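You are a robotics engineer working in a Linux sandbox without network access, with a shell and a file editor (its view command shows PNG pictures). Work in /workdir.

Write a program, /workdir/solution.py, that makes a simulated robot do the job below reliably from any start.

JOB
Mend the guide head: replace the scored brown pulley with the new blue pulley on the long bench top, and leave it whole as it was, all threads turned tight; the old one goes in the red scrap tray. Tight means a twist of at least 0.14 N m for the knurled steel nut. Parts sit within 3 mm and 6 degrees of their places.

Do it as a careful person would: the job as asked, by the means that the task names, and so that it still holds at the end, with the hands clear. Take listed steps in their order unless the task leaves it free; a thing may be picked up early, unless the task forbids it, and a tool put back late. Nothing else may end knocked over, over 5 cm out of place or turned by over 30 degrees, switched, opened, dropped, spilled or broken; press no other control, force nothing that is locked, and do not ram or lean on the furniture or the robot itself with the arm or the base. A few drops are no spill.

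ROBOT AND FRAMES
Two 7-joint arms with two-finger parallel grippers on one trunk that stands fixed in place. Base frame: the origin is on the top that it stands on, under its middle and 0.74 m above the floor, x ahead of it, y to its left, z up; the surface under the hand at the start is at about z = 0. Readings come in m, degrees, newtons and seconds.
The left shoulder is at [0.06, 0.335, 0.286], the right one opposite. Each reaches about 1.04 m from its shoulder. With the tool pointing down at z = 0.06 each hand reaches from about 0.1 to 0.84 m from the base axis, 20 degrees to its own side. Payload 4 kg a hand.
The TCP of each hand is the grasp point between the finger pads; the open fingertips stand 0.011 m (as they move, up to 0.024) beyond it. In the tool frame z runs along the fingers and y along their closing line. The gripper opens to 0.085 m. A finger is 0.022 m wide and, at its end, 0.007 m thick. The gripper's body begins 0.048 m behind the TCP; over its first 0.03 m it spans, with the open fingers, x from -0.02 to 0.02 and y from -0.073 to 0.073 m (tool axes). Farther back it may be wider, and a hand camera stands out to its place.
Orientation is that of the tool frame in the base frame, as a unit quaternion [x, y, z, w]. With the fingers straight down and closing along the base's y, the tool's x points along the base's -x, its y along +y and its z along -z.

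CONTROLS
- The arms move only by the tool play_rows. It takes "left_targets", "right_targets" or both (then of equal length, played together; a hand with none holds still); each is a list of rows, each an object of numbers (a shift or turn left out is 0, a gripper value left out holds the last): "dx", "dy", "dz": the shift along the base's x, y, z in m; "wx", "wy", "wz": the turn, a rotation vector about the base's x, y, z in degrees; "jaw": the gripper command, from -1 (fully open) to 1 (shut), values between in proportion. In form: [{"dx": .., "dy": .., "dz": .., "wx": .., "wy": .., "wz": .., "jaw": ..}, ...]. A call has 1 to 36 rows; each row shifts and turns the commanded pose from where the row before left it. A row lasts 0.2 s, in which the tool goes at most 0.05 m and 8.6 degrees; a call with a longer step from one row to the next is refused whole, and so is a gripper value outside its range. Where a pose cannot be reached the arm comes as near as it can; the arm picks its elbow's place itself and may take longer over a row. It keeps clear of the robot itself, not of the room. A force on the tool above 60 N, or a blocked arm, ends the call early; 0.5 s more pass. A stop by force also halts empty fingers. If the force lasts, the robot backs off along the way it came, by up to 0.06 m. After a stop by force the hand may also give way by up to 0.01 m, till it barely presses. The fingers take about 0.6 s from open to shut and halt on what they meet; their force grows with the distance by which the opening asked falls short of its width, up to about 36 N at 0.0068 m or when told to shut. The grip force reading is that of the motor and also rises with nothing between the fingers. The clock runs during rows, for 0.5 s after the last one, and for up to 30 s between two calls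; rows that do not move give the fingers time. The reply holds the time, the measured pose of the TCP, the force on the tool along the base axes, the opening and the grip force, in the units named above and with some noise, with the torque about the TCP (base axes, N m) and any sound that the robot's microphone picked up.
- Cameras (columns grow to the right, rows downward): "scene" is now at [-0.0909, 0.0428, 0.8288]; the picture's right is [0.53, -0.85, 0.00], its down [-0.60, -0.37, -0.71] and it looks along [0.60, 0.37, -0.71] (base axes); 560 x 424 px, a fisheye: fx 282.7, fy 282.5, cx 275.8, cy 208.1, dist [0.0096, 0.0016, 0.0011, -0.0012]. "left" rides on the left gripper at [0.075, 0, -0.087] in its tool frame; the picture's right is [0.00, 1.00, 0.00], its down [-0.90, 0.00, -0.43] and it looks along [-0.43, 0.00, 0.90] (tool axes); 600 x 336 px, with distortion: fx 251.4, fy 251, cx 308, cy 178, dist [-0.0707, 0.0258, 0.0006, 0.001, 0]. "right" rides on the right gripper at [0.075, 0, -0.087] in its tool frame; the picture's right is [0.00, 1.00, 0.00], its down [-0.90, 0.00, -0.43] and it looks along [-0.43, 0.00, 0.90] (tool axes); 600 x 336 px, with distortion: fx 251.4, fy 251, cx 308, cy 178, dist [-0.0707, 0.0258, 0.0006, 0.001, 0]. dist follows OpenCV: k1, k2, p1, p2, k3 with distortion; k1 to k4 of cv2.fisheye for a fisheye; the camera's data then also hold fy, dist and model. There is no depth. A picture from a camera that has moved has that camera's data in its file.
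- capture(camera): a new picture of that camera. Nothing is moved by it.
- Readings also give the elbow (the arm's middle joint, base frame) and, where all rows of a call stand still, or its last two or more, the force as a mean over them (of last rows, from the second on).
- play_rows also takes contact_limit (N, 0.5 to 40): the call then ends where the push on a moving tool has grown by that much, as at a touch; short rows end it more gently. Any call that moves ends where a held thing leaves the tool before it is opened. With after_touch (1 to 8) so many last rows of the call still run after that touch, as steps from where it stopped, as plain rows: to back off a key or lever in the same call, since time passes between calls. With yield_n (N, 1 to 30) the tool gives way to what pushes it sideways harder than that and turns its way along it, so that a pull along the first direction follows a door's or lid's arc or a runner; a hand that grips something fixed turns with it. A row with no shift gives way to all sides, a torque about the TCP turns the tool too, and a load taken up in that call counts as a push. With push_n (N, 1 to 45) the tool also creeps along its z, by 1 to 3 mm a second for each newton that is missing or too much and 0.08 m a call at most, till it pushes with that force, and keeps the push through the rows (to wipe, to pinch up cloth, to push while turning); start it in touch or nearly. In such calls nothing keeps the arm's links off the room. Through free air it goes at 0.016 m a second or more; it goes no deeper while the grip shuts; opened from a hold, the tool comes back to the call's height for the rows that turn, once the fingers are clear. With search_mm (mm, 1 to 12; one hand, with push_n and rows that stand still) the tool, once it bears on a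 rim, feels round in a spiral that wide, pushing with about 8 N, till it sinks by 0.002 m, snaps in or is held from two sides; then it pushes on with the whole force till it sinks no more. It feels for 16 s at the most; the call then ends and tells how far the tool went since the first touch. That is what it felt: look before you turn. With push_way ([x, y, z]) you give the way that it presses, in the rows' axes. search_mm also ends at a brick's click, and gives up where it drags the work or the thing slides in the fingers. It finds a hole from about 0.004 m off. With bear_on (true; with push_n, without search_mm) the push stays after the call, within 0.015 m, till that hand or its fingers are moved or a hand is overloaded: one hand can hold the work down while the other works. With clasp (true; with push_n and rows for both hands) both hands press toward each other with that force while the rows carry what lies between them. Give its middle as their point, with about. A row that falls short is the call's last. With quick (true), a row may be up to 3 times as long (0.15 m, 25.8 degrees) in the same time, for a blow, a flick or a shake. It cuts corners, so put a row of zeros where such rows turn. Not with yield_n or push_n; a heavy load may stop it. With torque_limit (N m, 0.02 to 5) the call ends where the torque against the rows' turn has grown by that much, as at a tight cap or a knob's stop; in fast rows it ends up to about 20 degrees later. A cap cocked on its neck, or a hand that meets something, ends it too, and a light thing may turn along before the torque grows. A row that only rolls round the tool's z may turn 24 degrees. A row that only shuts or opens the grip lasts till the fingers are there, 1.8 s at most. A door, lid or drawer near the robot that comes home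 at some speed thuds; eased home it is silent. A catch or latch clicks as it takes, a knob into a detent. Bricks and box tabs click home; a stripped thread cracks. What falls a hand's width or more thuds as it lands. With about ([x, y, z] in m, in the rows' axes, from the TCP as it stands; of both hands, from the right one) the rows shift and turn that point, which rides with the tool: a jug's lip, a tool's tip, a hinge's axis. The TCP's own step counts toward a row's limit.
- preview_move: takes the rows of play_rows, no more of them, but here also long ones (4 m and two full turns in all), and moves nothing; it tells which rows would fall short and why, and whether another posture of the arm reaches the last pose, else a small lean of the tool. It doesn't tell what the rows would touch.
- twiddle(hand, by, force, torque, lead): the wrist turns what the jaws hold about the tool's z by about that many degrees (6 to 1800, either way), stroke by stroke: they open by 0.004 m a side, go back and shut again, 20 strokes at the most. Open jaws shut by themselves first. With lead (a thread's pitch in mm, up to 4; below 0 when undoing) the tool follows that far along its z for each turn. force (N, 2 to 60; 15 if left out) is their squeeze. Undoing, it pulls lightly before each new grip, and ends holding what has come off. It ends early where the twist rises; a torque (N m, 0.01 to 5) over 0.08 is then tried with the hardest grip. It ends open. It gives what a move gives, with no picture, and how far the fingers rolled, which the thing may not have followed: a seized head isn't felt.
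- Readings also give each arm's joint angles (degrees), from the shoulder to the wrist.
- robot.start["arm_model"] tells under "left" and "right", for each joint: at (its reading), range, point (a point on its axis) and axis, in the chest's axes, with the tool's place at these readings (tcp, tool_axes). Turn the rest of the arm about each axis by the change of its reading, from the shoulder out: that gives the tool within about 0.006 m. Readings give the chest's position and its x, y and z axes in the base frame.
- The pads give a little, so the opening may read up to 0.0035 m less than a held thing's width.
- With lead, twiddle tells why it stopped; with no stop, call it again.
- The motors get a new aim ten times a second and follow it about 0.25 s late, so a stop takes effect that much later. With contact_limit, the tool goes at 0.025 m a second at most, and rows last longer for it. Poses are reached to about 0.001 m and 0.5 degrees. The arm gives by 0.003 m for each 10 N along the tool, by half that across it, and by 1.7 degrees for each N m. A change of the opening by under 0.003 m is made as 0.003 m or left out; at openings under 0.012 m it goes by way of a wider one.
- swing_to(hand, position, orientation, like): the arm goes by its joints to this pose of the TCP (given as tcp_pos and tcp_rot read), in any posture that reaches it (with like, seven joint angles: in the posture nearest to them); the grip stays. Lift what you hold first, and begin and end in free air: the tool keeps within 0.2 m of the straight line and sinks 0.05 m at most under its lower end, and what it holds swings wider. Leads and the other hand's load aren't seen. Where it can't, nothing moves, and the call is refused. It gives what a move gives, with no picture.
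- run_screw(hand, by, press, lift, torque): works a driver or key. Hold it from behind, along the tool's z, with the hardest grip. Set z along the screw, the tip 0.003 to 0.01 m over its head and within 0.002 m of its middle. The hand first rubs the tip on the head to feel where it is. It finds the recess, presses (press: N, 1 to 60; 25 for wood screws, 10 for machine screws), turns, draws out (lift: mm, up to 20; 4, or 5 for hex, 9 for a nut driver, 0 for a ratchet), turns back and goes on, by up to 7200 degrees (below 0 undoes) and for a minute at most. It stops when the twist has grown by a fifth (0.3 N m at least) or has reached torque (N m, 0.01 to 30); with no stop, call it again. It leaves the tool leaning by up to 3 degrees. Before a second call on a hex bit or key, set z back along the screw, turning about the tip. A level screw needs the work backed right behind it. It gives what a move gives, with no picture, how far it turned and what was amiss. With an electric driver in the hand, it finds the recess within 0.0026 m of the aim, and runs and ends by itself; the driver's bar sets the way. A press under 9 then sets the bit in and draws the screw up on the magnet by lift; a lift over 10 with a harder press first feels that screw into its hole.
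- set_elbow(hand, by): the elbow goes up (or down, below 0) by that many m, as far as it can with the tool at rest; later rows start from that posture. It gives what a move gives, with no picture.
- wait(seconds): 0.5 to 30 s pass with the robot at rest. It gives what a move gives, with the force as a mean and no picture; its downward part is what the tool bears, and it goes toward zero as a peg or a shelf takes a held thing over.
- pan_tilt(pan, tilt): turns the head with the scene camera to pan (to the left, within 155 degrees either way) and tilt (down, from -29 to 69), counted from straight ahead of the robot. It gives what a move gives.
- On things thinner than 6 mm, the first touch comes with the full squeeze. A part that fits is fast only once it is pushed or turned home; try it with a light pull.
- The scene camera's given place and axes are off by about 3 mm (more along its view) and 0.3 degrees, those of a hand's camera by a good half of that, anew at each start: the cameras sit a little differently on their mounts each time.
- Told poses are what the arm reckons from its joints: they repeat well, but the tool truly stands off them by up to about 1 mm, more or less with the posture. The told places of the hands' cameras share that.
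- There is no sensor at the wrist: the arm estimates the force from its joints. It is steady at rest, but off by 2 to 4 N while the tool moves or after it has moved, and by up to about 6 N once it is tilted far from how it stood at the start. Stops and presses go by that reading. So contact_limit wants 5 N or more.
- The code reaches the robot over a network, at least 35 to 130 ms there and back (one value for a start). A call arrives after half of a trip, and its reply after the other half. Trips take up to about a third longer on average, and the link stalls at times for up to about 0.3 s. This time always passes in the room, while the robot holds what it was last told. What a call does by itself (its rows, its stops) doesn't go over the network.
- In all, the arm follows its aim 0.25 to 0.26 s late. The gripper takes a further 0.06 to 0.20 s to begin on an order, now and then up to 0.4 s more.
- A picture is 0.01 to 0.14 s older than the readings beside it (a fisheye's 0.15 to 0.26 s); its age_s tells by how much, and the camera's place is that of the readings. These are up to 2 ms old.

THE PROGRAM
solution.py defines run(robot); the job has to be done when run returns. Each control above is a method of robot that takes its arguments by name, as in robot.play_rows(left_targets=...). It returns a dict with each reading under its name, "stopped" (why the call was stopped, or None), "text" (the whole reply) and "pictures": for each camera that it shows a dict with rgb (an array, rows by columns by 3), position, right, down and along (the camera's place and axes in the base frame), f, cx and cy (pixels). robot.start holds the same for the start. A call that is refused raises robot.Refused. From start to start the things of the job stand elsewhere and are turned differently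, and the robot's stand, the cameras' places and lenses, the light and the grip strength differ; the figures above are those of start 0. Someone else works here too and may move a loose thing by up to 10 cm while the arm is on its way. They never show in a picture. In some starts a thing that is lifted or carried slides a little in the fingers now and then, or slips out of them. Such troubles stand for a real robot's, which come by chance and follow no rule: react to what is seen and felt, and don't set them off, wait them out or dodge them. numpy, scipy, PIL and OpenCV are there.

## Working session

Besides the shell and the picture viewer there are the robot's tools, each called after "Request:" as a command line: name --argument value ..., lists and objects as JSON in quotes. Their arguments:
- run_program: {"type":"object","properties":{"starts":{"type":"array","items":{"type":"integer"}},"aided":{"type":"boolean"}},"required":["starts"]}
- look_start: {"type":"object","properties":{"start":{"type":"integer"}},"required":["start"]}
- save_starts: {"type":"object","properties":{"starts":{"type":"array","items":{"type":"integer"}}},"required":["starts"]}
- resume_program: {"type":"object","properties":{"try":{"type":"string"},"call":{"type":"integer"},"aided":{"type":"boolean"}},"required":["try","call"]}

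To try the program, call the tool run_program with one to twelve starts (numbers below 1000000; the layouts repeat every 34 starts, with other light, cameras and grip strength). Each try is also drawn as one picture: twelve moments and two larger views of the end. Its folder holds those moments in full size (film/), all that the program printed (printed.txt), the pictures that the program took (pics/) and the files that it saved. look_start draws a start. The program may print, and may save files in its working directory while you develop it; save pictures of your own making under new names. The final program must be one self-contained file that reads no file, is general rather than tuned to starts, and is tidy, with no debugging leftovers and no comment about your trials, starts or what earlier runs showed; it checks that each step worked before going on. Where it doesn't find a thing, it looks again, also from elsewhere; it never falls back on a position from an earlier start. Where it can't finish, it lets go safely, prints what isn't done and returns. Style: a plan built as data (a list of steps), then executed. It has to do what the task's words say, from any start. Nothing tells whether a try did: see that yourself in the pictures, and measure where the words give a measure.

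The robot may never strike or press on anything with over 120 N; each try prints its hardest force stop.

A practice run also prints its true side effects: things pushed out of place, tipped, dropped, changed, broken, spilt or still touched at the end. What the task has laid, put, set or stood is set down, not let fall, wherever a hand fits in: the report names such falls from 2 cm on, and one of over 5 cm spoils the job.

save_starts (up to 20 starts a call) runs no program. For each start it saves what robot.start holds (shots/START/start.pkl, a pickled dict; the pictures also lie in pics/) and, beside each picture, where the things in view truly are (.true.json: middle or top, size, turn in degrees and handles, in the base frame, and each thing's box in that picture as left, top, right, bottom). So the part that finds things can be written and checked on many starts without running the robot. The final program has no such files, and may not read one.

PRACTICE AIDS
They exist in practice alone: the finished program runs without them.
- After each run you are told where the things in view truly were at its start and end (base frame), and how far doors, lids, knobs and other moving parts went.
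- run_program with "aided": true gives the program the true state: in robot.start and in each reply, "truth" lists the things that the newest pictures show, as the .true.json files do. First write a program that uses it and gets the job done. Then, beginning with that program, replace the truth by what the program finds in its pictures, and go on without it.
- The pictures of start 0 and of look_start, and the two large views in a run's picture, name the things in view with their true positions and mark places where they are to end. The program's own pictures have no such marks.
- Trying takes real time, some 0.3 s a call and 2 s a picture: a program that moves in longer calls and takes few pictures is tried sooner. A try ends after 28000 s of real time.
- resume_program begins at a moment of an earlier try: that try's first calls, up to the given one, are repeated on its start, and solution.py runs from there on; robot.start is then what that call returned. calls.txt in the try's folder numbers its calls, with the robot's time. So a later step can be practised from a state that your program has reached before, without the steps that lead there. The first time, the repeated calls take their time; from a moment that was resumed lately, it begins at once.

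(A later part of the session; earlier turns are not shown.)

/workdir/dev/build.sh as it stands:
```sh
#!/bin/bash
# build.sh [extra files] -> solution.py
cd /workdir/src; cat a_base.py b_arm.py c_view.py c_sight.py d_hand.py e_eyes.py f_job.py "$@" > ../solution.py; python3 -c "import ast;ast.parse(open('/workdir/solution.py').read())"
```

```bash
cd /workdir && cat src/z_debug.py src/y_drop.py dev/summ.py && dev/build.sh z_debug.py
```

```text
# ---------------------------------------------------------------------------- development log
import pickle as _pickle, sys as _sys, time as _time


def _fmt(w):
    if isinstance(w, Part):
        return f'<{w.name} {w.state} {_fmt(w.centre)} t{w.tilt:.0f}>'
    if isinstance(w, Pose):
        return f'({_fmt(w.at)} y{w.yaw:.0f} l{w.lean:.0f})'
    if isinstance(w, Grip):
        return f'G{_fmt(w.pose)} w{w.width:.3f} rest{w.rest:.0f} tilt{w.tilt} {w.plain}'
    if isinstance(w, Reading):
        return f'R{_fmt(w.centre)} axis{_fmt(w.axes[:, 2].round(2))} share{w.share:.2f} ev{w.evidence:.1f}'
    if isinstance(w, Solid):
        return f'S{_fmt(w.foot)} L{w.length:.3f} yaw{bearing(w.axes[:, 0]):.1f}'
    if isinstance(w, (np.ndarray, float)):
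        return str(np.round(w, 4).tolist())
    if isinstance(w, tuple):
        return ' '.join(_fmt(x) for x in w)
    if isinstance(w, (str, int, bool, np.bool_, Exception)) or w is None:
        return str(w)
    return '.'


class _Debug:
    def __init__(self):
        self.lines, self.pics, self.calls, self.job, self.truth = [], [], 0, None, None

    def note(self, *words):
        self.lines.append(' '.join(_fmt(w) for w in words))

    def picture(self, reply):
        f, names = _sys._getframe(2), []
        while f:
            if f.f_code.co_name not in ('traced', 'look', '<listcomp>', 'run', 'carry_out', 'call'):
                names.append(f.f_code.co_name)
            f = f.f_back
        tag = '/'.join(names[:3][::-1])
        bench = self.job.bench
        state = {p.name: (p.state, None if p.centre is None else p.centre.copy(), p.axes.copy()) for p in bench.parts.values()}
        state['_'] = dict(centre=bench.centre, axes=bench.axes, tray=bench.tray and vars(bench.tray), leaflet=bench.leaflet and vars(bench.leaflet),
                          mount=self.job.eyes.mount.copy(), opening=self.job.arm.opening)
        self.pics.append((self.calls, tag, {k: v for k, v in reply.items() if k not in ('pictures', 'arm_model', 'text')}, state))
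        T = reply.get('truth')
        self.truth = T['things'] if isinstance(T, dict) else T
        self.note('   PIC', self.calls, tag)

    def compare(self, part):
        word = {'old pulley': 'brown', 'new pulley': 'blue'}.get(part.name, part.name.split()[-1])
        T = [t for t in self.truth or [] if word in t['name'] and 'centre' in t]
        if T and part.centre is not None:
            t = min(T, key=lambda t: np.linalg.norm(t['centre'] - part.centre))
            self.note('  TRUE', part.name, 'err mm', ((part.centre - t['centre']) * 1e3).round(1), 'tilt', t['tilt'], 'est', round(part.tilt))

    def save(self):
        open('log.txt', 'w').write('\n'.join(self.lines) + '\n')
        _pickle.dump(self.pics, open('pics.pkl', 'wb'))


DEBUG = _Debug()
QUIET = "_drop" in globals()


class _Spy:
    def __init__(self, robot):
        self._robot, self.start, self.Refused = robot, robot.start, robot.Refused

    def __getattr__(self, name):
        def call(**k):
            DEBUG.calls += 1
            r = getattr(self._robot, name)(**k)
            if name == 'preview_move':
                if 'short' in r['text']:
                    DEBUG.note('  ', DEBUG.calls, 'preview', r['text'].split('(', 1)[-1][:60])
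            elif name == 'capture':
                DEBUG.picture(r)
            else:
                known = ('t:', 'left_', 'right_', 'chest', 'head pan', 'right joints', 'left joints', 'truth')
                extra = [l[:130] for l in r['text'].split('\n') if not l.startswith(known)]
                a = Rotation.from_quat(r['left_tcp_rot']).as_matrix()
                opts = {x: y for x, y in k.items() if 'targets' not in x}
                n = len(k.get('left_targets', []))
                DEBUG.note('  ', DEBUG.calls, f"t{r['t']} n{n}", str(r['left_tcp_pos']), f"y{bearing(a[:, 1]) - 90:.1f} l{np.degrees(np.arcsin(a[2, 0])):.1f}",
                           'F', str(r['left_force']), 'Tz', r['left_torque'][2], 'w', r['left_width'], r['left_gripper_force'],
                           'j', str([round(x) for x in r['left_joint angles']]), 'el', r['left_elbow'][2], f"sag{Pose(np.array(r['left_tcp_pos']), bearing(a[:, 1]) - 90, np.degrees(np.arcsin(a[2, 0]))).elbow[2] - r['left_elbow'][2]:.2f}", '' if name == 'play_rows' else name, str(opts or ''), str(extra or ''))
            return r
        return call


def _trace(owner, name, label):
    inner = owner[name] if isinstance(owner, dict) else getattr(owner, name)

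    def traced(*a, **k):
        t = _time.process_time()
        shown = tuple(x for x in a if isinstance(x, (Part, Pose, Grip, str)))
        if label == 'STEP':
            DEBUG.note('STEP', a[1].__name__, a[2])
            return inner(*a, **k)
        try:
            r = inner(*a, **k)
        except Trouble as e:
            if not getattr(e, 'noted', False):
                e.noted = True
                DEBUG.note('TROUBLE', name, e)
            raise
        DEBUG.note(' ' + label, name, _fmt(tuple(x for x in a if isinstance(x, (Part, Pose, Grip, str)))), '->', r, f'cpu{_time.process_time() - t:.1f}')
        if name in ('search', 'check'):
            DEBUG.compare(a[1])
        return r
    if isinstance(owner, dict):
        owner[name] = traced
    else:
        setattr(owner, name, traced)


for _n in ('find_head', 'measure_head', 'find_leaflet', 'find_tray', 'identify'):
    _trace(globals(), _n, 'V')
_trace(globals(), 'carry_out', 'STEP')
for _n in ('search', 'check'):
    _trace(Eyes, _n, 'E')
for _n in ('reach_for', 'approach', 'lower_to', 'close_on', 'check_hold'):
    if _n != 'check_hold':
        _trace(Hand, _n, 'H')
_trace(Job, 'stroke_for', 'J')
_init, _run, _print = Job.__init__, run, print


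def print(*a):
    DEBUG.note('PRINT', *[str(x) for x in a])
    if not QUIET:
        _print(*a)


def _new_init(self, robot):
    _init(self, robot)
    DEBUG.job = self


Job.__init__ = _new_init


def run(robot):
    try:
        _run(_Spy(robot))
    except BaseException:
        import traceback
        DEBUG.note(traceback.format_exc())
        _print(traceback.format_exc()[-700:])
    finally:
        DEBUG.save()


# practice only: let parts fall, to gather views and to try the recovery
ROUND_THE_HEAD = ROUND_THE_HEAD[:1]
_rng = np.random.default_rng(0)


def _true(job, part, since):
    word = {'old pulley': 'brown', 'new pulley': 'blue'}.get(part.name, part.name.split()[-1])
    others = [p.centre for p in job.bench.parts.values() if p is not part and p.centre is not None and p.kind is part.kind]
    for _, _, rep, _ in DEBUG.pics[since:][::-1]:
        T = rep['truth']
        for t in T['things'] if isinstance(T, dict) else T:
            if word in t['name'] and 'centre' in t and all(np.linalg.norm(o - t['centre']) > 0.008 for o in others):
                return t


def _drop(job, part):
    hand, arm, bench = job.hand, job.arm, job.bench
    way = about_z(_rng.uniform(0, 360))[:, 0]
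    start = level(bench.seat_of(part) + way * _rng.uniform(-0.03, 0.04), 0.1 + part.kind.height / 2)
    hand.approach((hand.pose_for(start, yaw) for yaw in ([-135., -315.] if part.kind.oblong else [-135., -90., -180., -45., -225.])), 0.0)
    speed = _rng.choice([0.0, 0.01, 0.02])
    rows = [dict(dx=float(way[0] * speed), dy=float(way[1] * speed), jaw=1 - 2 * (part.kind.width + 0.012) / 0.085)] * 3
    if not arm.pose.shifted(3 * speed * way).in_reach():
        rows = [dict(jaw=rows[0]['jaw'])]
    arm.reply = job.robot.play_rows(left_targets=rows)
    arm.resume()
    part.state, part.centre, hand.part = 'lost', hand.load_at(arm.pose)[0], None
    since = len(DEBUG.pics)
    DEBUG.note('DROP', part, since)
    hand.withdraw()
    try:
        job.eyes.search(part)
    except Trouble:
        pass
    t = _true(job, part, since)
    tilt = t and (min(t['tilt'], 180 - t['tilt']) if part.kind.reversible else t['tilt'])
    good = t is not None and part.state == 'loose' and np.linalg.norm(part.centre - t['centre']) < 0.006 and abs(part.tilt - tilt) < 20
    DEBUG.note('RESULT', part, 'good' if good else 'BAD', str(t and (t['centre'], t['tilt'])), str(t and ((t['centre'] - bench.centre) @ bench.axes).round(3).tolist()))
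    if not good:
        if t is None or t['centre'][2] < -0.05:
            part.state, part.centre = 'scrapped', np.array([5., 5., 0.])
            return False
        job.eyes.look_round(np.array(t['centre']), 0.22 if part.kind.oblong else 0.18, 3)
        part.state, part.centre, part.axes = 'loose', np.array(t['centre']), about_z(t['yaw'])
        return tilt < 3
    return True


def _exercise(count):
    def step(job, part):
        for _ in range(count + 1):
            for attempt in range(3):
                try:
                    job.pick_up(part, (0, 5, -5, 10, -10))
                    DEBUG.note('HELD', part)
                    break
                except Trouble as e:
                    DEBUG.note('PRINT', e)
                    job.recover()
            else:
                DEBUG.note('GAVEUP', part)
                if part.state == 'lost':
                    part.state = 'loose'
                return
            if _ == count:
                return job.hand.park()
            if not _drop(job, part):
                return
    return step


PLAN = PLAN[:2] + [(_exercise(2), 'cap', ''), PLAN[3], (_exercise(3), 'far nut', ''), PLAN[4], (_exercise(2), 'near nut', ''),
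                   (_exercise(2), 'bridge', ''), (_exercise(2), 'spacer', ''), (_exercise(2), 'old pulley', '')]
_plain_run = run


def run(robot):
    global _rng
    _rng = np.random.default_rng(int(robot.start['pictures']['scene']['rgb'].sum()))
    _plain_run(robot)
import json,pickle,glob
import numpy as np
def truth(s):
    T={}
    for c in ['scene','left','right']:
        for t in json.load(open(f'shots/{s}/pics/000_{c}.true.json'))['things']:
            T[(t['name'],tuple(t.get('centre',t.get('top'))))]=t
    return list(T.values())
if __name__=='__main__':
  names=set()
  for s in range(34):
    d=pickle.load(open(f'shots/{s}/start.pkl','rb'))
    T=truth(s)
    names|={(t['name'],tuple(t['size'])) for t in T}
    g=lambda n:[t for t in T if t['name']==n]
    f=lambda L:' '.join(f"{t['centre'][:2]}/{t['yaw']:.0f}" for t in L)
    print(s,'bar',f(g('black bridge bar')),'old',f(g('scored brown pulley')),'new',f([t for t in g('blue pulley') if t['centre'][2]<0.02]),'tray',f(g('red scrap tray')),'leaf',f(g('leaflet')))
  print(names)
```

Request:
run_program --starts '[120,126,127,128,129,130,131,132,133,134,135,136]' --aided true

```text
start 120: the program ran to its end; ended at 920 s after 391 calls; force stops 0; side effects: none; picture: runs/027_start120/film.png
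truly, at the start (base frame, m): blue pulley middle [0.344, 0.429, 0.039], turned -135.0 degrees; brass spacer middle [0.344, 0.429, 0.054], turned -135.0 degrees; blue pulley middle [0.184, 0.243, 0.009], turned -101.0 degrees; brass spacer middle [0.297, 0.382, 0.054], turned -135.0 degrees; blue pulley middle [0.25, 0.335, 0.039], turned -135.0 degrees; brass spacer middle [0.25, 0.335, 0.054], turned -135.0 degrees; black bridge bar middle [0.297, 0.382, 0.065], turned -135.0 degrees; knurled steel nut middle [0.344, 0.429, 0.078], turned -135.0 degrees; knurled steel nut middle [0.25, 0.335, 0.078], turned -135.0 degrees; yellow axle cap middle [0.297, 0.382, 0.077], turned -135.0 degrees; scored brown pulley middle [0.297, 0.382, 0.039], turned -135.0 degrees; head scrap top [0.509, 0.537, 0.004], turned -135.0 degrees; leaflet middle [0.55, 0.292, 0.133], turned -145.0 degrees; red scrap tray middle [0.509, 0.537, 0.018], turned -135.0 degrees
truly, at the end (base frame, m): blue pulley middle [0.344, 0.429, 0.039], turned -135.0 degrees; blue pulley middle [0.297, 0.382, 0.039], turned -88.0 degrees; blue pulley middle [0.25, 0.335, 0.039], turned -135.0 degrees; brass spacer middle [0.25, 0.335, 0.054], turned -135.0 degrees; black bridge bar middle [0.297, 0.382, 0.065], turned -135.0 degrees; knurled steel nut middle [0.344, 0.429, 0.078], turned -43.0 degrees; knurled steel nut middle [0.25, 0.335, 0.078], turned -112.0 degrees; yellow axle cap middle [0.297, 0.382, 0.077], turned 19.0 degrees; scored brown pulley middle [0.51, 0.537, 0.013], turned 165.0 degrees; head scrap top [0.509, 0.537, 0.004], turned -135.0 degrees; leaflet middle [0.55, 0.292, 0.133], turned -145.0 degrees; red scrap tray middle [0.509, 0.537, 0.018], turned -135.0 degrees
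The guide head is mended.

start 126: the program ran to its end; ended at 711 s after 350 calls; force stops 0; side effects: none; picture: runs/027_start126/film.png
truly, at the start (base frame, m): blue pulley middle [0.414, 0.429, 0.039], turned -135.0 degrees; brass spacer middle [0.414, 0.429, 0.054], turned -135.0 degrees; blue pulley middle [0.477, 0.346, 0.009], turned -26.0 degrees; brass spacer middle [0.368, 0.382, 0.054], turned -135.0 degrees; blue pulley middle [0.321, 0.335, 0.039], turned -135.0 degrees; brass spacer middle [0.321, 0.335, 0.054], turned -135.0 degrees; black bridge bar middle [0.368, 0.382, 0.065], turned -135.0 degrees; knurled steel nut middle [0.414, 0.429, 0.078], turned -135.0 degrees; knurled steel nut middle [0.321, 0.335, 0.078], turned -135.0 degrees; yellow axle cap middle [0.368, 0.382, 0.077], turned -135.0 degrees; scored brown pulley middle [0.368, 0.382, 0.039], turned -135.0 degrees; head scrap top [0.58, 0.537, 0.004], turned -135.0 degrees; leaflet middle [0.565, 0.164, 0.133], turned -137.0 degrees; red scrap tray middle [0.58, 0.537, 0.018], turned -135.0 degrees
truly, at the end (base frame, m): blue pulley middle [0.414, 0.428, 0.039], turned -135.0 degrees; blue pulley middle [0.368, 0.382, 0.039], turned -28.0 degrees; blue pulley middle [0.321, 0.335, 0.039], turned -135.0 degrees; brass spacer middle [0.321, 0.335, 0.054], turned -135.0 degrees; black bridge bar middle [0.368, 0.381, 0.065], turned -135.0 degrees; knurled steel nut middle [0.414, 0.429, 0.078], turned -46.0 degrees; knurled steel nut middle [0.321, 0.335, 0.078], turned -56.0 degrees; yellow axle cap middle [0.368, 0.382, 0.077], turned -107.0 degrees; scored brown pulley middle [0.581, 0.54, 0.013], turned -75.0 degrees; head scrap top [0.58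, 0.537, 0.004], turned -135.0 degrees; leaflet middle [0.565, 0.164, 0.133], turned -137.0 degrees; red scrap tray middle [0.58, 0.537, 0.018], turned -135.0 degrees
The guide head is mended.

start 127: the program ran to its end; ended at 768 s after 383 calls; force stops 0; side effects: none; picture: runs/027_start127/film.png
truly, at the start (base frame, m): blue pulley middle [0.379, 0.393, 0.039], turned -135.0 degrees; brass spacer middle [0.379, 0.393, 0.054], turned -135.0 degrees; blue pulley middle [0.244, 0.369, 0.009], turned -174.0 degrees; brass spacer middle [0.332, 0.346, 0.054], turned -135.0 degrees; blue pulley middle [0.286, 0.3, 0.039], turned -135.0 degrees; brass spacer middle [0.286, 0.3, 0.054], turned -135.0 degrees; black bridge bar middle [0.332, 0.346, 0.065], turned -135.0 degrees; knurled steel nut middle [0.379, 0.393, 0.078], turned -135.0 degrees; knurled steel nut middle [0.286, 0.3, 0.078], turned -135.0 degrees; yellow axle cap middle [0.332, 0.346, 0.077], turned -135.0 degrees; scored brown pulley middle [0.332, 0.346, 0.039], turned -135.0 degrees; head scrap top [0.544, 0.502, 0.004], turned -135.0 degrees; leaflet middle [0.464, 0.132, 0.133], turned -124.0 degrees; red scrap tray middle [0.544, 0.502, 0.018], turned -135.0 degrees
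truly, at the end (base frame, m): blue pulley middle [0.379, 0.393, 0.039], turned -135.0 degrees; blue pulley middle [0.333, 0.347, 0.039], turned -98.0 degrees; blue pulley middle [0.286, 0.3, 0.039], turned -135.0 degrees; brass spacer middle [0.286, 0.3, 0.054], turned -135.0 degrees; black bridge bar middle [0.333, 0.347, 0.065], turned -135.0 degrees; knurled steel nut middle [0.379, 0.393, 0.078], turned -54.0 degrees; knurled steel nut middle [0.286, 0.3, 0.078], turned -52.0 degrees; yellow axle cap middle [0.332, 0.346, 0.077], turned 74.0 degrees; scored brown pulley middle [0.545, 0.502, 0.013], turned -75.0 degrees; head scrap top [0.544, 0.502, 0.004], turned -135.0 degrees; leaflet middle [0.464, 0.132, 0.133], turned -124.0 degrees; red scrap tray middle [0.544, 0.502, 0.018], turned -135.0 degrees
the bridge is not where it was
The guide head is mended.

start 128: the program ran to its end; ended at 727 s after 348 calls; force stops 0; side effects: none; picture: runs/027_start128/film.png
truly, at the start (base frame, m): blue pulley middle [0.379, 0.393, 0.039], turned -135.0 degrees; brass spacer middle [0.379, 0.393, 0.054], turned -135.0 degrees; blue pulley middle [0.301, 0.433, 0.009], turned -76.0 degrees; brass spacer middle [0.332, 0.346, 0.054], turned -135.0 degrees; blue pulley middle [0.286, 0.3, 0.039], turned -135.0 degrees; brass spacer middle [0.286, 0.3, 0.054], turned -135.0 degrees; black bridge bar middle [0.332, 0.346, 0.065], turned -135.0 degrees; knurled steel nut middle [0.379, 0.393, 0.078], turned -135.0 degrees; knurled steel nut middle [0.286, 0.3, 0.078], turned -135.0 degrees; yellow axle cap middle [0.332, 0.346, 0.077], turned -135.0 degrees; scored brown pulley middle [0.332, 0.346, 0.039], turned -135.0 degrees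; head scrap top [0.544, 0.502, 0.004], turned -135.0 degrees; leaflet middle [0.436, 0.108, 0.133], turned -127.0 degrees; red scrap tray middle [0.544, 0.502, 0.018], turned -135.0 degrees
truly, at the end (base frame, m): blue pulley middle [0.379, 0.393, 0.039], turned -135.0 degrees; blue pulley middle [0.332, 0.347, 0.039], turned -137.0 degrees; blue pulley middle [0.286, 0.3, 0.039], turned -135.0 degrees; brass spacer middle [0.286, 0.3, 0.054], turned -135.0 degrees; black bridge bar middle [0.332, 0.347, 0.065], turned -135.0 degrees; knurled steel nut middle [0.379, 0.393, 0.078], turned -61.0 degrees; knurled steel nut middle [0.286, 0.3, 0.078], turned -49.0 degrees; yellow axle cap middle [0.332, 0.346, 0.077], turned 74.0 degrees; scored brown pulley middle [0.544, 0.505, 0.013], turned -75.0 degrees; head scrap top [0.544, 0.502, 0.004], turned -135.0 degrees; leaflet middle [0.436, 0.108, 0.133], turned -127.0 degrees; red scrap tray middle [0.544, 0.502, 0.018], turned -135.0 degrees
The guide head is mended.

start 129: the program ran to its end; ended at 748 s after 364 calls; force stops 0; side effects: none; picture: runs/027_start129/film.png
truly, at the start (base frame, m): blue pulley middle [0.379, 0.464, 0.039], turned -135.0 degrees; blue pulley middle [0.286, 0.371, 0.039], turned -135.0 degrees; brass spacer middle [0.286, 0.371, 0.054], turned -135.0 degrees; black bridge bar middle [0.332, 0.417, 0.065], turned -135.0 degrees; knurled steel nut middle [0.379, 0.464, 0.078], turned -135.0 degrees; knurled steel nut middle [0.286, 0.371, 0.078], turned -135.0 degrees; yellow axle cap middle [0.332, 0.417, 0.077], turned -135.0 degrees; scored brown pulley middle [0.332, 0.417, 0.039], turned -135.0 degrees; head scrap top [0.544, 0.573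, 0.004], turned -135.0 degrees; red scrap tray middle [0.544, 0.573, 0.018], turned -135.0 degrees; leaflet middle [0.578, 0.27, 0.133], turned -129.0 degrees
truly, at the end (base frame, m): blue pulley middle [0.379, 0.464, 0.039], turned -135.0 degrees; blue pulley middle [0.333, 0.417, 0.039], turned -143.0 degrees; blue pulley middle [0.286, 0.371, 0.039], turned -135.0 degrees; brass spacer middle [0.286, 0.371, 0.054], turned -135.0 degrees; black bridge bar middle [0.333, 0.417, 0.065], turned -135.0 degrees; knurled steel nut middle [0.379, 0.464, 0.078], turned -49.0 degrees; knurled steel nut middle [0.286, 0.371, 0.078], turned -49.0 degrees; yellow axle cap middle [0.332, 0.417, 0.077], turned -107.0 degrees; scored brown pulley middle [0.546, 0.573, 0.013], turned -75.0 degrees; head scrap top [0.544, 0.573, 0.004], turned -135.0 degrees; leaflet middle [0.578, 0.27, 0.133], turned -129.0 degrees; red scrap tray middle [0.544, 0.573, 0.018], turned -135.0 degrees
The guide head is mended.

start 130: the program ran to its end; ended at 761 s after 369 calls; force stops 0; side effects: none; picture: runs/027_start130/film.png
truly, at the start (base frame, m): blue pulley middle [0.379, 0.393, 0.039], turned -135.0 degrees; blue pulley middle [0.179, 0.244, 0.009], turned -20.0 degrees; blue pulley middle [0.286, 0.3, 0.039], turned -135.0 degrees; brass spacer middle [0.286, 0.3, 0.054], turned -135.0 degrees; black bridge bar middle [0.332, 0.346, 0.065], turned -135.0 degrees; knurled steel nut middle [0.379, 0.393, 0.078], turned -135.0 degrees; knurled steel nut middle [0.286, 0.3, 0.078], turned -135.0 degrees; yellow axle cap middle [0.332, 0.346, 0.077], turned -135.0 degrees; scored brown pulley middle [0.332, 0.346, 0.039], turned -135.0 degrees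; head scrap top [0.544, 0.502, 0.004], turned -135.0 degrees; red scrap tray middle [0.544, 0.502, 0.018], turned -135.0 degrees; leaflet middle [0.575, 0.248, 0.133], turned -143.0 degrees
truly, at the end (base frame, m): blue pulley middle [0.379, 0.393, 0.039], turned -135.0 degrees; blue pulley middle [0.332, 0.346, 0.039], turned 27.0 degrees; blue pulley middle [0.286, 0.3, 0.039], turned -135.0 degrees; brass spacer middle [0.286, 0.3, 0.054], turned -135.0 degrees; black bridge bar middle [0.333, 0.347, 0.065], turned -135.0 degrees; knurled steel nut middle [0.379, 0.393, 0.078], turned -35.0 degrees; knurled steel nut middle [0.286, 0.3, 0.078], turned -46.0 degrees; yellow axle cap middle [0.332, 0.346, 0.077], turned 16.0 degrees; scored brown pulley middle [0.545, 0.502, 0.013], turned 165.0 degrees; head scrap top [0.544, 0.502, 0.004], turned -135.0 degrees; leaflet middle [0.575, 0.248, 0.133], turned -143.0 degrees; red scrap tray middle [0.544, 0.502, 0.018], turned -135.0 degrees
The guide head is mended.

start 131: the program ran to its end; ended at 868 s after 439 calls; force stops 0; side effects: none; picture: runs/027_start131/film.png
truly, at the start (base frame, m): blue pulley middle [0.379, 0.393, 0.039], turned -135.0 degrees; blue pulley middle [0.279, 0.193, 0.009], turned -71.0 degrees; blue pulley middle [0.286, 0.3, 0.039], turned -135.0 degrees; brass spacer middle [0.286, 0.3, 0.054], turned -135.0 degrees; black bridge bar middle [0.332, 0.346, 0.065], turned -135.0 degrees; knurled steel nut middle [0.379, 0.393, 0.078], turned -135.0 degrees; knurled steel nut middle [0.286, 0.3, 0.078], turned -135.0 degrees; yellow axle cap middle [0.332, 0.346, 0.077], turned -135.0 degrees; scored brown pulley middle [0.332, 0.346, 0.039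], turned -135.0 degrees; head scrap top [0.544, 0.502, 0.004], turned -135.0 degrees; leaflet middle [0.441, 0.113, 0.133], turned -133.0 degrees; red scrap tray middle [0.544, 0.502, 0.018], turned -135.0 degrees
truly, at the end (base frame, m): blue pulley middle [0.379, 0.393, 0.039], turned -135.0 degrees; blue pulley middle [0.333, 0.346, 0.039], turned -100.0 degrees; blue pulley middle [0.286, 0.3, 0.039], turned -135.0 degrees; brass spacer middle [0.286, 0.3, 0.054], turned -135.0 degrees; black bridge bar middle [0.333, 0.346, 0.065], turned -135.0 degrees; knurled steel nut middle [0.379, 0.393, 0.078], turned -39.0 degrees; knurled steel nut middle [0.286, 0.3, 0.078], turned -47.0 degrees; yellow axle cap middle [0.332, 0.346, 0.077], turned 73.0 degrees; scored brown pulley middle [0.546, 0.502, 0.013], turned -75.0 degrees; head scrap top [0.545, 0.502, 0.004], turned -135.0 degrees; leaflet middle [0.441, 0.113, 0.133], turned -133.0 degrees; red scrap tray middle [0.545, 0.502, 0.018], turned -135.0 degrees
the old pulley slipped out of the fingers
the fingers did not find the near nut
the near nut slipped out of the fingers
The guide head is mended.

start 132: the program ran to its end; ended at 713 s after 363 calls; force stops 0; side effects: none; picture: runs/027_start132/film.png
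truly, at the start (base frame, m): blue pulley middle [0.379, 0.393, 0.039], turned -135.0 degrees; blue pulley middle [0.181, 0.328, 0.009], turned 155.0 degrees; blue pulley middle [0.286, 0.3, 0.039], turned -135.0 degrees; black bridge bar middle [0.332, 0.346, 0.065], turned -135.0 degrees; knurled steel nut middle [0.379, 0.393, 0.078], turned -135.0 degrees; knurled steel nut middle [0.286, 0.3, 0.078], turned -135.0 degrees; yellow axle cap middle [0.332, 0.346, 0.077], turned -135.0 degrees; scored brown pulley middle [0.332, 0.346, 0.039], turned -135.0 degrees; head scrap top [0.544, 0.502, 0.004], turned -135.0 degrees; leaflet middle [0.481, 0.156, 0.133], turned -133.0 degrees; red scrap tray middle [0.544, 0.502, 0.018], turned -135.0 degrees
truly, at the end (base frame, m): blue pulley middle [0.379, 0.393, 0.039], turned -135.0 degrees; blue pulley middle [0.333, 0.346, 0.039], turned -115.0 degrees; blue pulley middle [0.286, 0.3, 0.039], turned -135.0 degrees; brass spacer middle [0.286, 0.3, 0.054], turned -135.0 degrees; black bridge bar middle [0.332, 0.347, 0.065], turned -135.0 degrees; knurled steel nut middle [0.379, 0.393, 0.078], turned -52.0 degrees; knurled steel nut middle [0.286, 0.3, 0.078], turned -52.0 degrees; yellow axle cap middle [0.332, 0.346, 0.077], turned 73.0 degrees; scored brown pulley middle [0.544, 0.503, 0.013], turned -75.0 degrees; head scrap top [0.544, 0.502, 0.004], turned -135.0 degrees; leaflet middle [0.481, 0.156, 0.133], turned -133.0 degrees; red scrap tray middle [0.544, 0.502, 0.018], turned -135.0 degrees
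The guide head is mended.

start 133: the program ran to its end; ended at 747 s after 382 calls; force stops 0; side effects: none; picture: runs/027_start133/film.png
truly, at the start (base frame, m): blue pulley middle [0.379, 0.393, 0.039], turned -135.0 degrees; blue pulley middle [0.372, 0.253, 0.009], turned -157.0 degrees; blue pulley middle [0.286, 0.3, 0.039], turned -135.0 degrees; brass spacer middle [0.286, 0.3, 0.054], turned -135.0 degrees; black bridge bar middle [0.332, 0.346, 0.065], turned -135.0 degrees; knurled steel nut middle [0.379, 0.393, 0.078], turned -135.0 degrees; knurled steel nut middle [0.286, 0.3, 0.078], turned -135.0 degrees; yellow axle cap middle [0.332, 0.346, 0.077], turned -135.0 degrees; scored brown pulley middle [0.332, 0.346, 0.039], turned -135.0 degrees; head scrap top [0.544, 0.502, 0.004], turned -135.0 degrees; leaflet middle [0.539, 0.129, 0.133], turned -137.0 degrees; red scrap tray middle [0.544, 0.502, 0.018], turned -135.0 degrees
truly, at the end (base frame, m): blue pulley middle [0.379, 0.393, 0.039], turned -135.0 degrees; blue pulley middle [0.332, 0.347, 0.039], turned -142.0 degrees; blue pulley middle [0.286, 0.3, 0.039], turned -135.0 degrees; brass spacer middle [0.286, 0.3, 0.054], turned -135.0 degrees; black bridge bar middle [0.333, 0.347, 0.065], turned -135.0 degrees; knurled steel nut middle [0.379, 0.393, 0.078], turned -54.0 degrees; knurled steel nut middle [0.286, 0.3, 0.078], turned -51.0 degrees; yellow axle cap middle [0.332, 0.346, 0.077], turned 71.0 degrees; scored brown pulley middle [0.544, 0.503, 0.013], turned -74.0 degrees; head scrap top [0.544, 0.502, 0.004], turned -135.0 degrees; leaflet middle [0.539, 0.129, 0.133], turned -137.0 degrees; red scrap tray middle [0.544, 0.502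, 0.018], turned -135.0 degrees
the fingers did not find the cap
The guide head is mended.

start 134: the program ran to its end; ended at 824 s after 453 calls; force stops 0; side effects: none; picture: runs/027_start134/film.png
truly, at the start (base frame, m): blue pulley middle [0.379, 0.393, 0.039], turned -135.0 degrees; brass spacer middle [0.379, 0.393, 0.054], turned -135.0 degrees; blue pulley middle [0.221, 0.221, 0.009], turned 157.0 degrees; brass spacer middle [0.332, 0.346, 0.054], turned -135.0 degrees; blue pulley middle [0.286, 0.3, 0.039], turned -135.0 degrees; brass spacer middle [0.286, 0.3, 0.054], turned -135.0 degrees; black bridge bar middle [0.332, 0.346, 0.065], turned -135.0 degrees; knurled steel nut middle [0.379, 0.393, 0.078], turned -135.0 degrees; knurled steel nut middle [0.286, 0.3, 0.078], turned -135.0 degrees; yellow axle cap middle [0.332, 0.346, 0.077], turned -135.0 degrees; scored brown pulley middle [0.332, 0.346, 0.039], turned -135.0 degrees; head scrap top [0.544, 0.502, 0.004], turned -135.0 degrees; leaflet middle [0.448, 0.102, 0.133], turned -117.0 degrees; red scrap tray middle [0.544, 0.502, 0.018], turned -135.0 degrees
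truly, at the end (base frame, m): blue pulley middle [0.379, 0.393, 0.039], turned -135.0 degrees; blue pulley middle [0.333, 0.347, 0.039], turned -67.0 degrees; blue pulley middle [0.286, 0.3, 0.039], turned -135.0 degrees; brass spacer middle [0.286, 0.3, 0.054], turned -135.0 degrees; black bridge bar middle [0.333, 0.346, 0.065], turned -135.0 degrees; knurled steel nut middle [0.346, 0.502, 0.009], turned -106.0 degrees; knurled steel nut middle [0.331, 0.205, 0.009], turned 137.0 degrees; yellow axle cap middle [0.305, 0.431, 0.008], turned -45.0 degrees; scored brown pulley middle [0.546, 0.503, 0.013], turned 165.0 degrees; head scrap top [0.544, 0.502, 0.004], turned -135.0 degrees; leaflet middle [0.448, 0.102, 0.133], turned -117.0 degrees
the fingers did not find the spacer
the near nut slipped out of the fingers
there is no clear way for the arm
there is no clear way for the arm
there is no clear way for the arm
there is no clear way for the arm
there is no clear way for the arm
there is no clear way for the arm
there is no clear way for the arm
there is no clear way for the arm
there is no clear way for the arm
there is no clear way for the arm
there is no clear way for the arm
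there is no clear way for the arm
there is no clear way for the arm
there is no clear way for the arm
there is no clear way for the arm
there is no clear way for the arm
there is no clear way for the arm
there is no clear way for the arm
there is no clear way for the arm
there is no clear way for the arm
Not done: tighten the near nut; tighten the far nut; press the cap home

start 135: the program ran to its end; ended at 714 s after 360 calls; force stops 0; side effects: none; picture: runs/027_start135/film.png
truly, at the start (base frame, m): blue pulley middle [0.414, 0.429, 0.039], turned -135.0 degrees; brass spacer middle [0.414, 0.429, 0.054], turned -135.0 degrees; blue pulley middle [0.196, 0.418, 0.009], turned -31.0 degrees; brass spacer middle [0.368, 0.382, 0.054], turned -135.0 degrees; blue pulley middle [0.321, 0.335, 0.039], turned -135.0 degrees; brass spacer middle [0.321, 0.335, 0.054], turned -135.0 degrees; black bridge bar middle [0.368, 0.382, 0.065], turned -135.0 degrees; knurled steel nut middle [0.414, 0.429, 0.078], turned -135.0 degrees; knurled steel nut middle [0.321, 0.335, 0.078], turned -135.0 degrees; yellow axle cap middle [0.368, 0.382, 0.077], turned -135.0 degrees; scored brown pulley middle [0.368, 0.382, 0.039], turned -135.0 degrees; head scrap top [0.58, 0.537, 0.004], turned -135.0 degrees; leaflet middle [0.48, 0.084, 0.133], turned -123.0 degrees; red scrap tray middle [0.58, 0.537, 0.018], turned -135.0 degrees
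truly, at the end (base frame, m): blue pulley middle [0.414, 0.429, 0.039], turned -135.0 degrees; blue pulley middle [0.368, 0.382, 0.039], turned -30.0 degrees; blue pulley middle [0.321, 0.335, 0.039], turned -135.0 degrees; brass spacer middle [0.321, 0.335, 0.054], turned -135.0 degrees; black bridge bar middle [0.368, 0.382, 0.065], turned -135.0 degrees; knurled steel nut middle [0.414, 0.429, 0.078], turned -54.0 degrees; knurled steel nut middle [0.321, 0.335, 0.078], turned -45.0 degrees; yellow axle cap middle [0.368, 0.382, 0.077], turned -106.0 degrees; scored brown pulley middle [0.579, 0.539, 0.013], turned -75.0 degrees; head scrap top [0.58, 0.537, 0.004], turned -135.0 degrees; leaflet middle [0.48, 0.084, 0.133], turned -123.0 degrees; red scrap tray middle [0.58, 0.537, 0.018], turned -135.0 degrees
The guide head is mended.

start 136: the program ran to its end; ended at 718 s after 360 calls; force stops 0; side effects: none; picture: runs/027_start136/film.png
truly, at the start (base frame, m): blue pulley middle [0.379, 0.393, 0.039], turned -135.0 degrees; blue pulley middle [0.369, 0.272, 0.009], turned 59.0 degrees; blue pulley middle [0.286, 0.3, 0.039], turned -135.0 degrees; brass spacer middle [0.286, 0.3, 0.054], turned -135.0 degrees; black bridge bar middle [0.332, 0.346, 0.065], turned -135.0 degrees; knurled steel nut middle [0.379, 0.393, 0.078], turned -135.0 degrees; knurled steel nut middle [0.286, 0.3, 0.078], turned -135.0 degrees; yellow axle cap middle [0.332, 0.346, 0.077], turned -135.0 degrees; scored brown pulley middle [0.332, 0.346, 0.039], turned -135.0 degrees; head scrap top [0.544, 0.502, 0.004], turned -135.0 degrees; leaflet middle [0.55, 0.148, 0.133], turned -131.0 degrees; red scrap tray middle [0.544, 0.502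, 0.018], turned -135.0 degrees
truly, at the end (base frame, m): blue pulley middle [0.379, 0.393, 0.039], turned -135.0 degrees; blue pulley middle [0.333, 0.347, 0.039], turned 134.0 degrees; blue pulley middle [0.286, 0.3, 0.039], turned -135.0 degrees; brass spacer middle [0.286, 0.3, 0.054], turned -135.0 degrees; black bridge bar middle [0.333, 0.347, 0.065], turned -135.0 degrees; knurled steel nut middle [0.379, 0.393, 0.078], turned -54.0 degrees; knurled steel nut middle [0.286, 0.3, 0.078], turned -47.0 degrees; yellow axle cap middle [0.332, 0.346, 0.077], turned 16.0 degrees; scored brown pulley middle [0.545, 0.503, 0.013], turned 165.0 degrees; head scrap top [0.544, 0.502, 0.004], turned -135.0 degrees; leaflet middle [0.55, 0.148, 0.133], turned -131.0 degrees; red scrap tray middle [0.544, 0.502, 0.018], turned -135.0 degrees
The guide head is mended.
```

```bash
cd /workdir && grep -vE '^   [0-9]+ (preview)|PIC' runs/027_start134/log.txt | awk '/STEP screw_on near/{p=1} p' | cut -c1-260 | head -90; grep -c . runs/027_start134/log.txt
```

```text
STEP screw_on near nut
 J stroke_for <near nut loose [0.3332, 0.2049, 0.009] t0> -> G([0.2862, 0.3001, 0.098] y-210 l0) w0.024 rest0 tilt0.0 True 140.0 cpu0.0
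   260 t515.7 n9 [0.3329, 0.2052, 0.0984] y-135.2 l-0.2 F [0.7, 0.1, 1.1] Tz -0.1 w 0.038 0.1 j [27, 20, 4, 130, -3, 30, -66] el 0.6811 sag-0.00   
 H reach_for <near nut loose [0.3332, 0.2049, 0.009] t0> -> G([0.3332, 0.2049, 0.029] y-135 l0) w0.024 rest0 tilt0.0 True cpu0.0
 E check <near nut loose [0.3337, 0.2049, 0.009] t0> -> True cpu0.0
  TRUE near nut err mm [0.7, -0.1, 0.0] tilt 0 est 0
   262 t516.7 n2 [0.3342, 0.2045, 0.0686] y-135.2 l-0.2 F [-1.0, 0.4, 1.4] Tz 0.0 w 0.038 0.0 j [26, 25, 3, 132, -4, 23, -65] el 0.6669 sag-0.00   
   263 t518.9 n8 [0.3338, 0.2055, 0.0294] y-134.7 l-0.1 F [0.2, 0.7, -0.6] Tz 0.04 w 0.038 0.1 j [26, 32, 2, 134, -5, 14, -64] el 0.6431 sag-0.00  {'contact_limit': 8} 
   264 t520.0 n1 [0.3338, 0.2054, 0.0296] y-134.7 l-0.1 F [0.4, 1.0, -0.5] Tz 0.05 w 0.0244 31.8 j [26, 32, 2, 134, -5, 14, -64] el 0.643 sag-0.00   
 H close_on <near nut loose [0.3337, 0.2049, 0.009] t0> G([0.3337, 0.2049, 0.029] y-135 l0) w0.024 rest0 tilt0.0 True -> None cpu0.0
   265 t521.6 n5 [0.3343, 0.2053, 0.0696] y-134.7 l-0.1 F [0.3, -1.0, -1.7] Tz 0.01 w 0.0244 32.2 j [27, 25, 4, 132, -4, 23, -65] el 0.668 sag-0.00   
   267 t523.2 n12 [0.3196, 0.246, 0.1255] y-109.5 l-0.1 F [0.4, -1.0, 0.2] Tz 0.05 w 0.0 24.3 j [28, 13, 12, 133, -5, 34, -82] el 0.6959 sag-0.00   ['heard: thud', 'stopped in row 6 (left hand): the held thing left the tool; the commanded pose is now the measu
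TROUBLE approach the near nut slipped out of the fingers
PRINT the near nut slipped out of the fingers
   268 t525.2 n6 [0.3195, 0.246, 0.1958] y-109.5 l0.1 F [-1.9, -0.7, -1.9] Tz -0.05 w 0.014 0.0 j [29, 4, 12, 126, -1, 51, -87] el 0.7059 sag-0.00   
 J stroke_for <near nut lost [0.3196, 0.246, 0.1055] t0> -> G([0.2862, 0.3001, 0.098] y-210 l0) w0.024 rest0 tilt0.0 True 140.0 cpu0.0
   270 t528.1 n8 [0.3421, 0.3312, 0.2563] y-105.0 l0.0 F [0.7, -1.1, 0.0] Tz -0.06 w 0.0848 0.1 j [20, -1, 21, 117, 0, 63, -75] el 0.707 sag-0.00   
   273 t532.3 n18 [0.3811, 0.1836, 0.2565] y-225.0 l0.1 F [0.2, 1.0, -1.8] Tz -0.04 w 0.0848 0.0 j [26, 9, 2, 106, 0, 64, 21] el 0.7009 sag-0.00   
   276 t536.6 n18 [0.2356, 0.2232, 0.2566] y15.1 l-0.4 F [2.0, -1.4, -1.0] Tz 0.08 w 0.0848 0.1 j [33, -11, 1, 126, 1, 65, 133] el 0.699 sag0.00   
   279 t540.2 n13 [0.3616, 0.2446, 0.0899] y15.1 l0.0 F [-0.4, 0.0, 0.0] Tz 0.1 w 0.0848 0.1 j [22, 22, 9, 129, -7, 29, 157] el 0.674 sag0.00   
   282 t544.5 n18 [0.3648, 0.2438, 0.0907] y-225.0 l0.0 F [2.1, -0.5, -1.0] Tz -0.05 w 0.0848 0.2 j [48, 27, 43, 129, -33, 35, 65] el 0.6591 sag0.01   
   285 t548.8 n18 [0.3641, 0.2463, 0.0903] y-105.0 l-0.0 F [-0.5, -0.4, 0.6] Tz -0.01 w 0.0848 0.1 j [65, 42, 75, 130, -54, 53, -30] el 0.5949 sag0.08   
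 V identify <near nut lost [0.3196, 0.246, 0.1055] t0> -> <near nut lost [0.3678, 0.2431, 0.0085] t180> cpu4.1
 E search <near nut loose [0.3678, 0.2431, 0.0085] t180> -> None cpu4.8
  TRUE near nut err mm [0.8, 0.1, -0.5] tilt 180 est 180
   288 t555.9 n9 [0.3677, 0.2431, 0.0954] y-60.2 l0.1 F [0.2, 0.8, -1.7] Tz 0.04 w 0.0384 0.0 j [69, 50, 85, 129, -59, 63, -70] el 0.5529 sag0.12   
   289 t558.0 n0 [0.3679, 0.2431, 0.0955] y-60.0 l0.0 F [-0.6, -2.0, -1.3] Tz -0.03 w 0.0384 0.0 j [49, 27, 45, 128, -32, 36, -101] el 0.6601 sag0.01 set_elbow {'hand': 'left', 'by': np.float64(0.112)} 
 H reach_for <near nut loose [0.3678, 0.2431, 0.0085] t180> -> G([0.3678, 0.2431, 0.0255] y-60 l0) w0.024 rest0 tilt180.0 False cpu0.1
 E check <near nut loose [0.3677, 0.2432, 0.0085] t180> -> True cpu0.1
  TRUE near nut err mm [0.7, 0.2, -0.5] tilt 180 est 180
   291 t559.1 n2 [0.3676, 0.2432, 0.0652] y-58.0 l0.3 F [0.1, -0.8, 0.6] Tz 0.02 w 0.0384 0.0 j [45, 31, 40, 130, -39, 32, -97] el 0.6449 sag0.02   
   292 t561.2 n8 [0.3673, 0.2432, 0.0253] y-58.2 l0.2 F [-1.6, 0.8, 0.9] Tz -0.11 w 0.0384 0.1 j [38, 36, 31, 131, -47, 24, -90] el 0.6231 sag0.01  {'contact_limit': 8} 
   293 t562.4 n1 [0.3674, 0.2431, 0.0254] y-57.7 l-0.1 F [-0.3, -0.3, -0.4] Tz -0.03 w 0.0248 31.9 j [38, 36, 31, 131, -48, 24, -89] el 0.6242 sag0.01   
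 H close_on <near nut loose [0.3677, 0.2432, 0.0085] t180> G([0.3677, 0.2432, 0.0255] y-58 l0) w0.024 rest0 tilt180.0 False -> None cpu0.0
   294 t564.1 n6 [0.3681, 0.2435, 0.0659] y-57.7 l-0.1 F [0.4, -0.2, -2.4] Tz -0.1 w 0.0248 31.5 j [45, 31, 40, 130, -39, 32, -97] el 0.6451 sag0.02   
   296 t567.4 n12 [0.333, 0.2059, 0.0663] y-135.0 l-0.3 F [0.3, 1.5, -1.8] Tz 0.04 w 0.0248 31.7 j [38, 26, 18, 133, -20, 24, -49] el 0.6639 sag0.00   
 H approach  -> ([0.3328, 0.2053, 0.026] y-135 l0) cpu0.2
   297 t569.0 n3 [0.3328, 0.205, 0.0408] y-134.9 l-0.3 F [0.7, 0.1, 0.0] Tz -0.06 w 0.0248 31.5 j [35, 30, 14, 134, -23, 18, -46] el 0.649 sag0.00  {'contact_limit': 8} 
   298 t571.2 n8 [0.3328, 0.2048, 0.0253] y-134.9 l-0.3 F [1.4, -0.1, 1.3] Tz 0.03 w 0.0248 31.5 j [33, 33, 11, 134, -24, 15, -45] el 0.639 sag0.00  {'contact_limit': 5} ["stopped in row 8 (left hand): the force on the tool changed by as much as was asked; the
 H lower_to ([0.3328, 0.2053, 0.026] y-135 l0) -> -0.0007 cpu0.0
   299 t573.2 n6 [0.3333, 0.2051, 0.0957] y-134.9 l-0.1 F [-0.4, -0.4, -2.4] Tz -0.01 w 0.0387 0.0 j [41, 21, 22, 131, -16, 30, -52] el 0.678 sag0.00   
   301 t577.0 n12 [0.3949, 0.2672, 0.2564] y-135.1 l0.3 F [-0.8, -1.7, -0.6] Tz 0.03 w 0.0852 0.0 j [38, 8, 32, 109, -4, 64, -50] el 0.7019 sag0.00   
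   304 t581.3 n18 [0.3552, 0.1197, 0.2567] y-255.0 l-0.1 F [1.8, 2.0, -1.3] Tz -0.14 w 0.0852 0.0 j [44, 10, 10, 105, -2, 65, 42] el 0.6991 sag-0.00   
   307 t585.0 n15 [0.2478, 0.1821, 0.2564] y14.7 l0.0 F [0.8, -0.9, -0.5] Tz -0.08 w 0.0852 0.1 j [41, -6, 3, 122, 0, 64, 127] el 0.7039 sag0.00   
   310 t588.2 n11 [0.3298, 0.2034, 0.0897] y15.2 l0.3 F [0.4, 0.3, -0.2] Tz -0.09 w 0.0852 0.2 j [32, 21, 10, 131, -8, 28, 148] el 0.677 sag0.00   
   313 t592.4 n18 [0.3333, 0.2026, 0.0907] y-225.0 l0.1 F [-1.4, 0.7, -0.6] Tz 0.06 w 0.0852 0.1 j [59, 26, 45, 132, -34, 34, 57] el 0.6621 sag0.02   
   316 t596.7 n18 [0.332, 0.2054, 0.09] y-105.0 l-0.1 F [0.1, -1.2, 1.1] Tz -0.03 w 0.0852 0.1 j [76, 42, 78, 133, -55, 52, -36] el 0.5961 sag0.08   
   317 t598.6 n0 [0.3323, 0.2051, 0.0902] y-105.0 l-0.1 F [0.3, 0.1, -0.7] Tz 0.01 w 0.0852 0.1 j [59, 26, 46, 132, -34, 34, -62] el 0.662 sag0.02 set_elbow {'hand': 'left', 'by': np.float64(0.071)} 
 V identify <near nut lost [0.3327, 0.2047, 0.009] t0> -> <near nut lost [0.3328, 0.2047, 0.0084] t180> cpu3.8
 E search <near nut loose [0.3328, 0.2047, 0.0084] t180> -> None cpu4.5
  TRUE near nut err mm [0.8, 0.7, -0.6] tilt 180 est 180
   320 t605.1 n8 [0.3371, 0.2122, 0.098] y-120.0 l-30.2 F [1.3, 0.9, 1.4] Tz 0.01 w 0.0387 0.1 j [13, 32, 22, 123, -43, 56, -18] el 0.642 sag0.01   
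 H reach_for <near nut loose [0.3328, 0.2047, 0.0084] t180> -> G([0.337, 0.2121, 0.0277] y-120 l-30) w0.024 rest60 tilt90.0 False cpu0.1
 E check <near nut loose [0.3331, 0.2055, 0.0084] t180> -> True cpu0.1
  TRUE near nut err mm [1.1, 1.5, -0.6] tilt 180 est 180
   322 t606.3 n2 [0.3368, 0.2134, 0.0667] y-121.9 l-30.1 F [0.5, 0.9, 0.6] Tz -0.05 w 0.0387 0.1 j [12, 37, 20, 124, -46, 53, -14] el 0.6219 sag0.01   
   323 t608.6 n9 [0.3378, 0.2124, 0.0276] y-122.0 l-29.9 F [1.3, 0.8, 1.6] Tz -0.11 w 0.0387 0.1 j [10, 42, 17, 124, -50, 48, -8] el 0.5951 sag0.00  {'contact_limit': 8} 
   324 t609.6 n1 [0.3379, 0.2124, 0.0276] y-122.0 l-29.9 F [1.4, 0.8, 1.8] Tz -0.1 w 0.0244 32.1 j [10, 42, 17, 124, -50, 48, -8] el 0.5951 sag0.00   
 H close_on <near nut loose [0.3331, 0.2055, 0.0084] t180> G([0.3376, 0.2127, 0.0277] y-122 l-30) w0.024 rest60 tilt90.0 False -> None cpu0.0
   325 t611.4 n6 [0.3372, 0.2132, 0.068] y-122.0 l-29.9 F [-0.2, 2.4, -0.8] Tz 0.04 w 0.0244 32.0 j [12, 36, 20, 124, -45, 53, -14] el 0.6237 sag0.01   
TROUBLE approach there is no clear way for the arm
PRINT there is no clear way for the arm
   326 t612.3 n1 [0.3372, 0.2132, 0.0678] y-122.0 l-29.9 F [-0.3, 2.4, -0.5] Tz 0.05 w 0.0244 31.7 j [12, 36, 19, 124, -45, 53, -14] el 0.6238 sag0.00   
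TROUBLE approach there is no clear way for the arm
PRINT there is no clear way for the arm
   327 t613.2 n1 [0.3373, 0.2132, 0.0678] y-122.0 l-29.9 F [-0.3, 2.3, -0.3] Tz 0.05 w 0.0244 31.3 j [12, 36, 19, 124, -45, 53, -14] el 0.6238 sag0.00   
TROUBLE approach there is no clear way for the arm
PRINT there is no clear way for the arm
   328 t614.1 n1 [0.3372, 0.2132, 0.0678] y-122.0 l-29.9 F [-0.3, 2.6, -0.6] Tz 0.05 w 0.0244 31.8 j [12, 36, 19, 124, -45, 53, -14] el 0.6238 sag0.00   
TROUBLE approach there is no clear way for the arm
PRINT there is no clear way for the arm
   329 t618.0 n25 [0.3372, 0.2127, 0.0276] y-122.0 l-29.9 F [0.5, 2.6, 1.4] Tz 0.01 w 0.0244 31.6 j [10, 42, 16, 124, -50, 48, -8] el 0.595 sag0.01  {'contact_limit': 6} ["stopped in row 16 (left hand): the force on the tool changed by as much as was asked; th
 H lower_to ([0.3372, 0.2132, 0.0] y-122 l-30) -> 0.0276 cpu0.0
   330 t620.2 n6 [0.3372, 0.2131, 0.0981] y-122.0 l-29.9 F [-0.7, 1.6, -1.3] Tz 0.08 w 0.0384 0.0 j [13, 32, 20, 123, -42, 56, -19] el 0.643 sag0.00   
 J stroke_for <near nut lost [0.3327, 0.2055, 0.0083] t180> -> G([0.2862, 0.3001, 0.098] y-210 l0) w0.024 rest0 tilt0.0 True 140.0 cpu0.0
   332 t624.0 n13 [0.3948, 0.2676, 0.2562] y-134.9 l0.1 F [0.2, -0.3, -0.2] Tz 0.0 w 0.0852 0.0 j [29, 8, 21, 108, -3, 65, -52] el 0.702 sag0.00   
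   335 t628.3 n18 [0.3551, 0.1206, 0.2563] y-255.2 l0.0 F [-0.6, 0.3, -0.3] Tz -0.1 w 0.0852 0.0 j [35, 11, 0, 104, 0, 65, 40] el 0.699 sag0.00   
   338 t632.0 n15 [0.2476, 0.183, 0.2567] y14.8 l-0.1 F [1.7, 0.5, 0.6] Tz 0.0 w 0.0852 0.0 j [32, -6, -5, 122, -1, 64, 128] el 0.7042 sag0.00   
   341 t635.2 n11 [0.3298, 0.2043, 0.0899] y14.9 l-0.1 F [-0.8, 0.4, 0.0] Tz -0.05 w 0.0852 0.0 j [27, 21, 2, 131, -1, 28, 141] el 0.6781 sag-0.00   
   344 t639.5 n18 [0.333, 0.2031, 0.0898] y-224.9 l0.1 F [-2.1, 0.0, -0.9] Tz 0.04 w 0.0852 0.1 j [52, 24, 35, 132, -27, 31, 49] el 0.6699 sag0.01   
   347 t643.8 n18 [0.3323, 0.206, 0.0903] y-104.8 l-0.0 F [-1.1, 0.1, -0.4] Tz -0.06 w 0.0852 0.1 j [73, 36, 70, 132, -50, 46, -43] el 0.6221 sag0.06   
 V identify <near nut lost [0.3327, 0.2055, 0.0083] t180> -> <near nut lost [0.3327, 0.2047, 0.0083] t180> cpu4.1
 E search <near nut loose [0.3327, 0.2047, 0.0083] t180> -> None cpu4.8
  TRUE near nut err mm [0.7, -0.3, -0.7] tilt 180 est 180
   350 t654.9 n28 [0.3287, 0.1978, 0.0972] y60.0 l-29.9 F [-1.2, -0.7, -2.0] Tz 0.04 w 0.0387 0.1 j [81, 32, 36, 129, 18, 35, 57] el 0.64 sag0.01   
 H reach_for <near nut loose [0.3327, 0.2047, 0.0083] t180> -> G([0.3284, 0.1973, 0.0276] y-300 l-30) w0.024 rest60 tilt90.0 False cpu0.1
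 E check <near nut loose [0.3318, 0.2043, 0.0083] t180> -> True cpu0.1
  TRUE near nut err mm [-0.2, -0.7, -0.7] tilt 180 est 180
   352 t655.9 n2 [0.3284, 0.1967, 0.0675] y64.2 l-30.1 F [2.0, -0.2, 1.7] Tz 0.09 w 0.0387 0.0 j [78, 38, 34, 128, 14, 32, 55] el 0.6162 sag0.02   
   353 t658.3 n9 [0.328, 0.1963, 0.0278] y64.1 l-30.0 F [0.6, 0.1, 0.6] Tz 0.08 w 0.0387 0.1 j [76, 44, 32, 128, 13, 26, 53] el 0.585 sag0.02  {'contact_limit': 8} 
557
```

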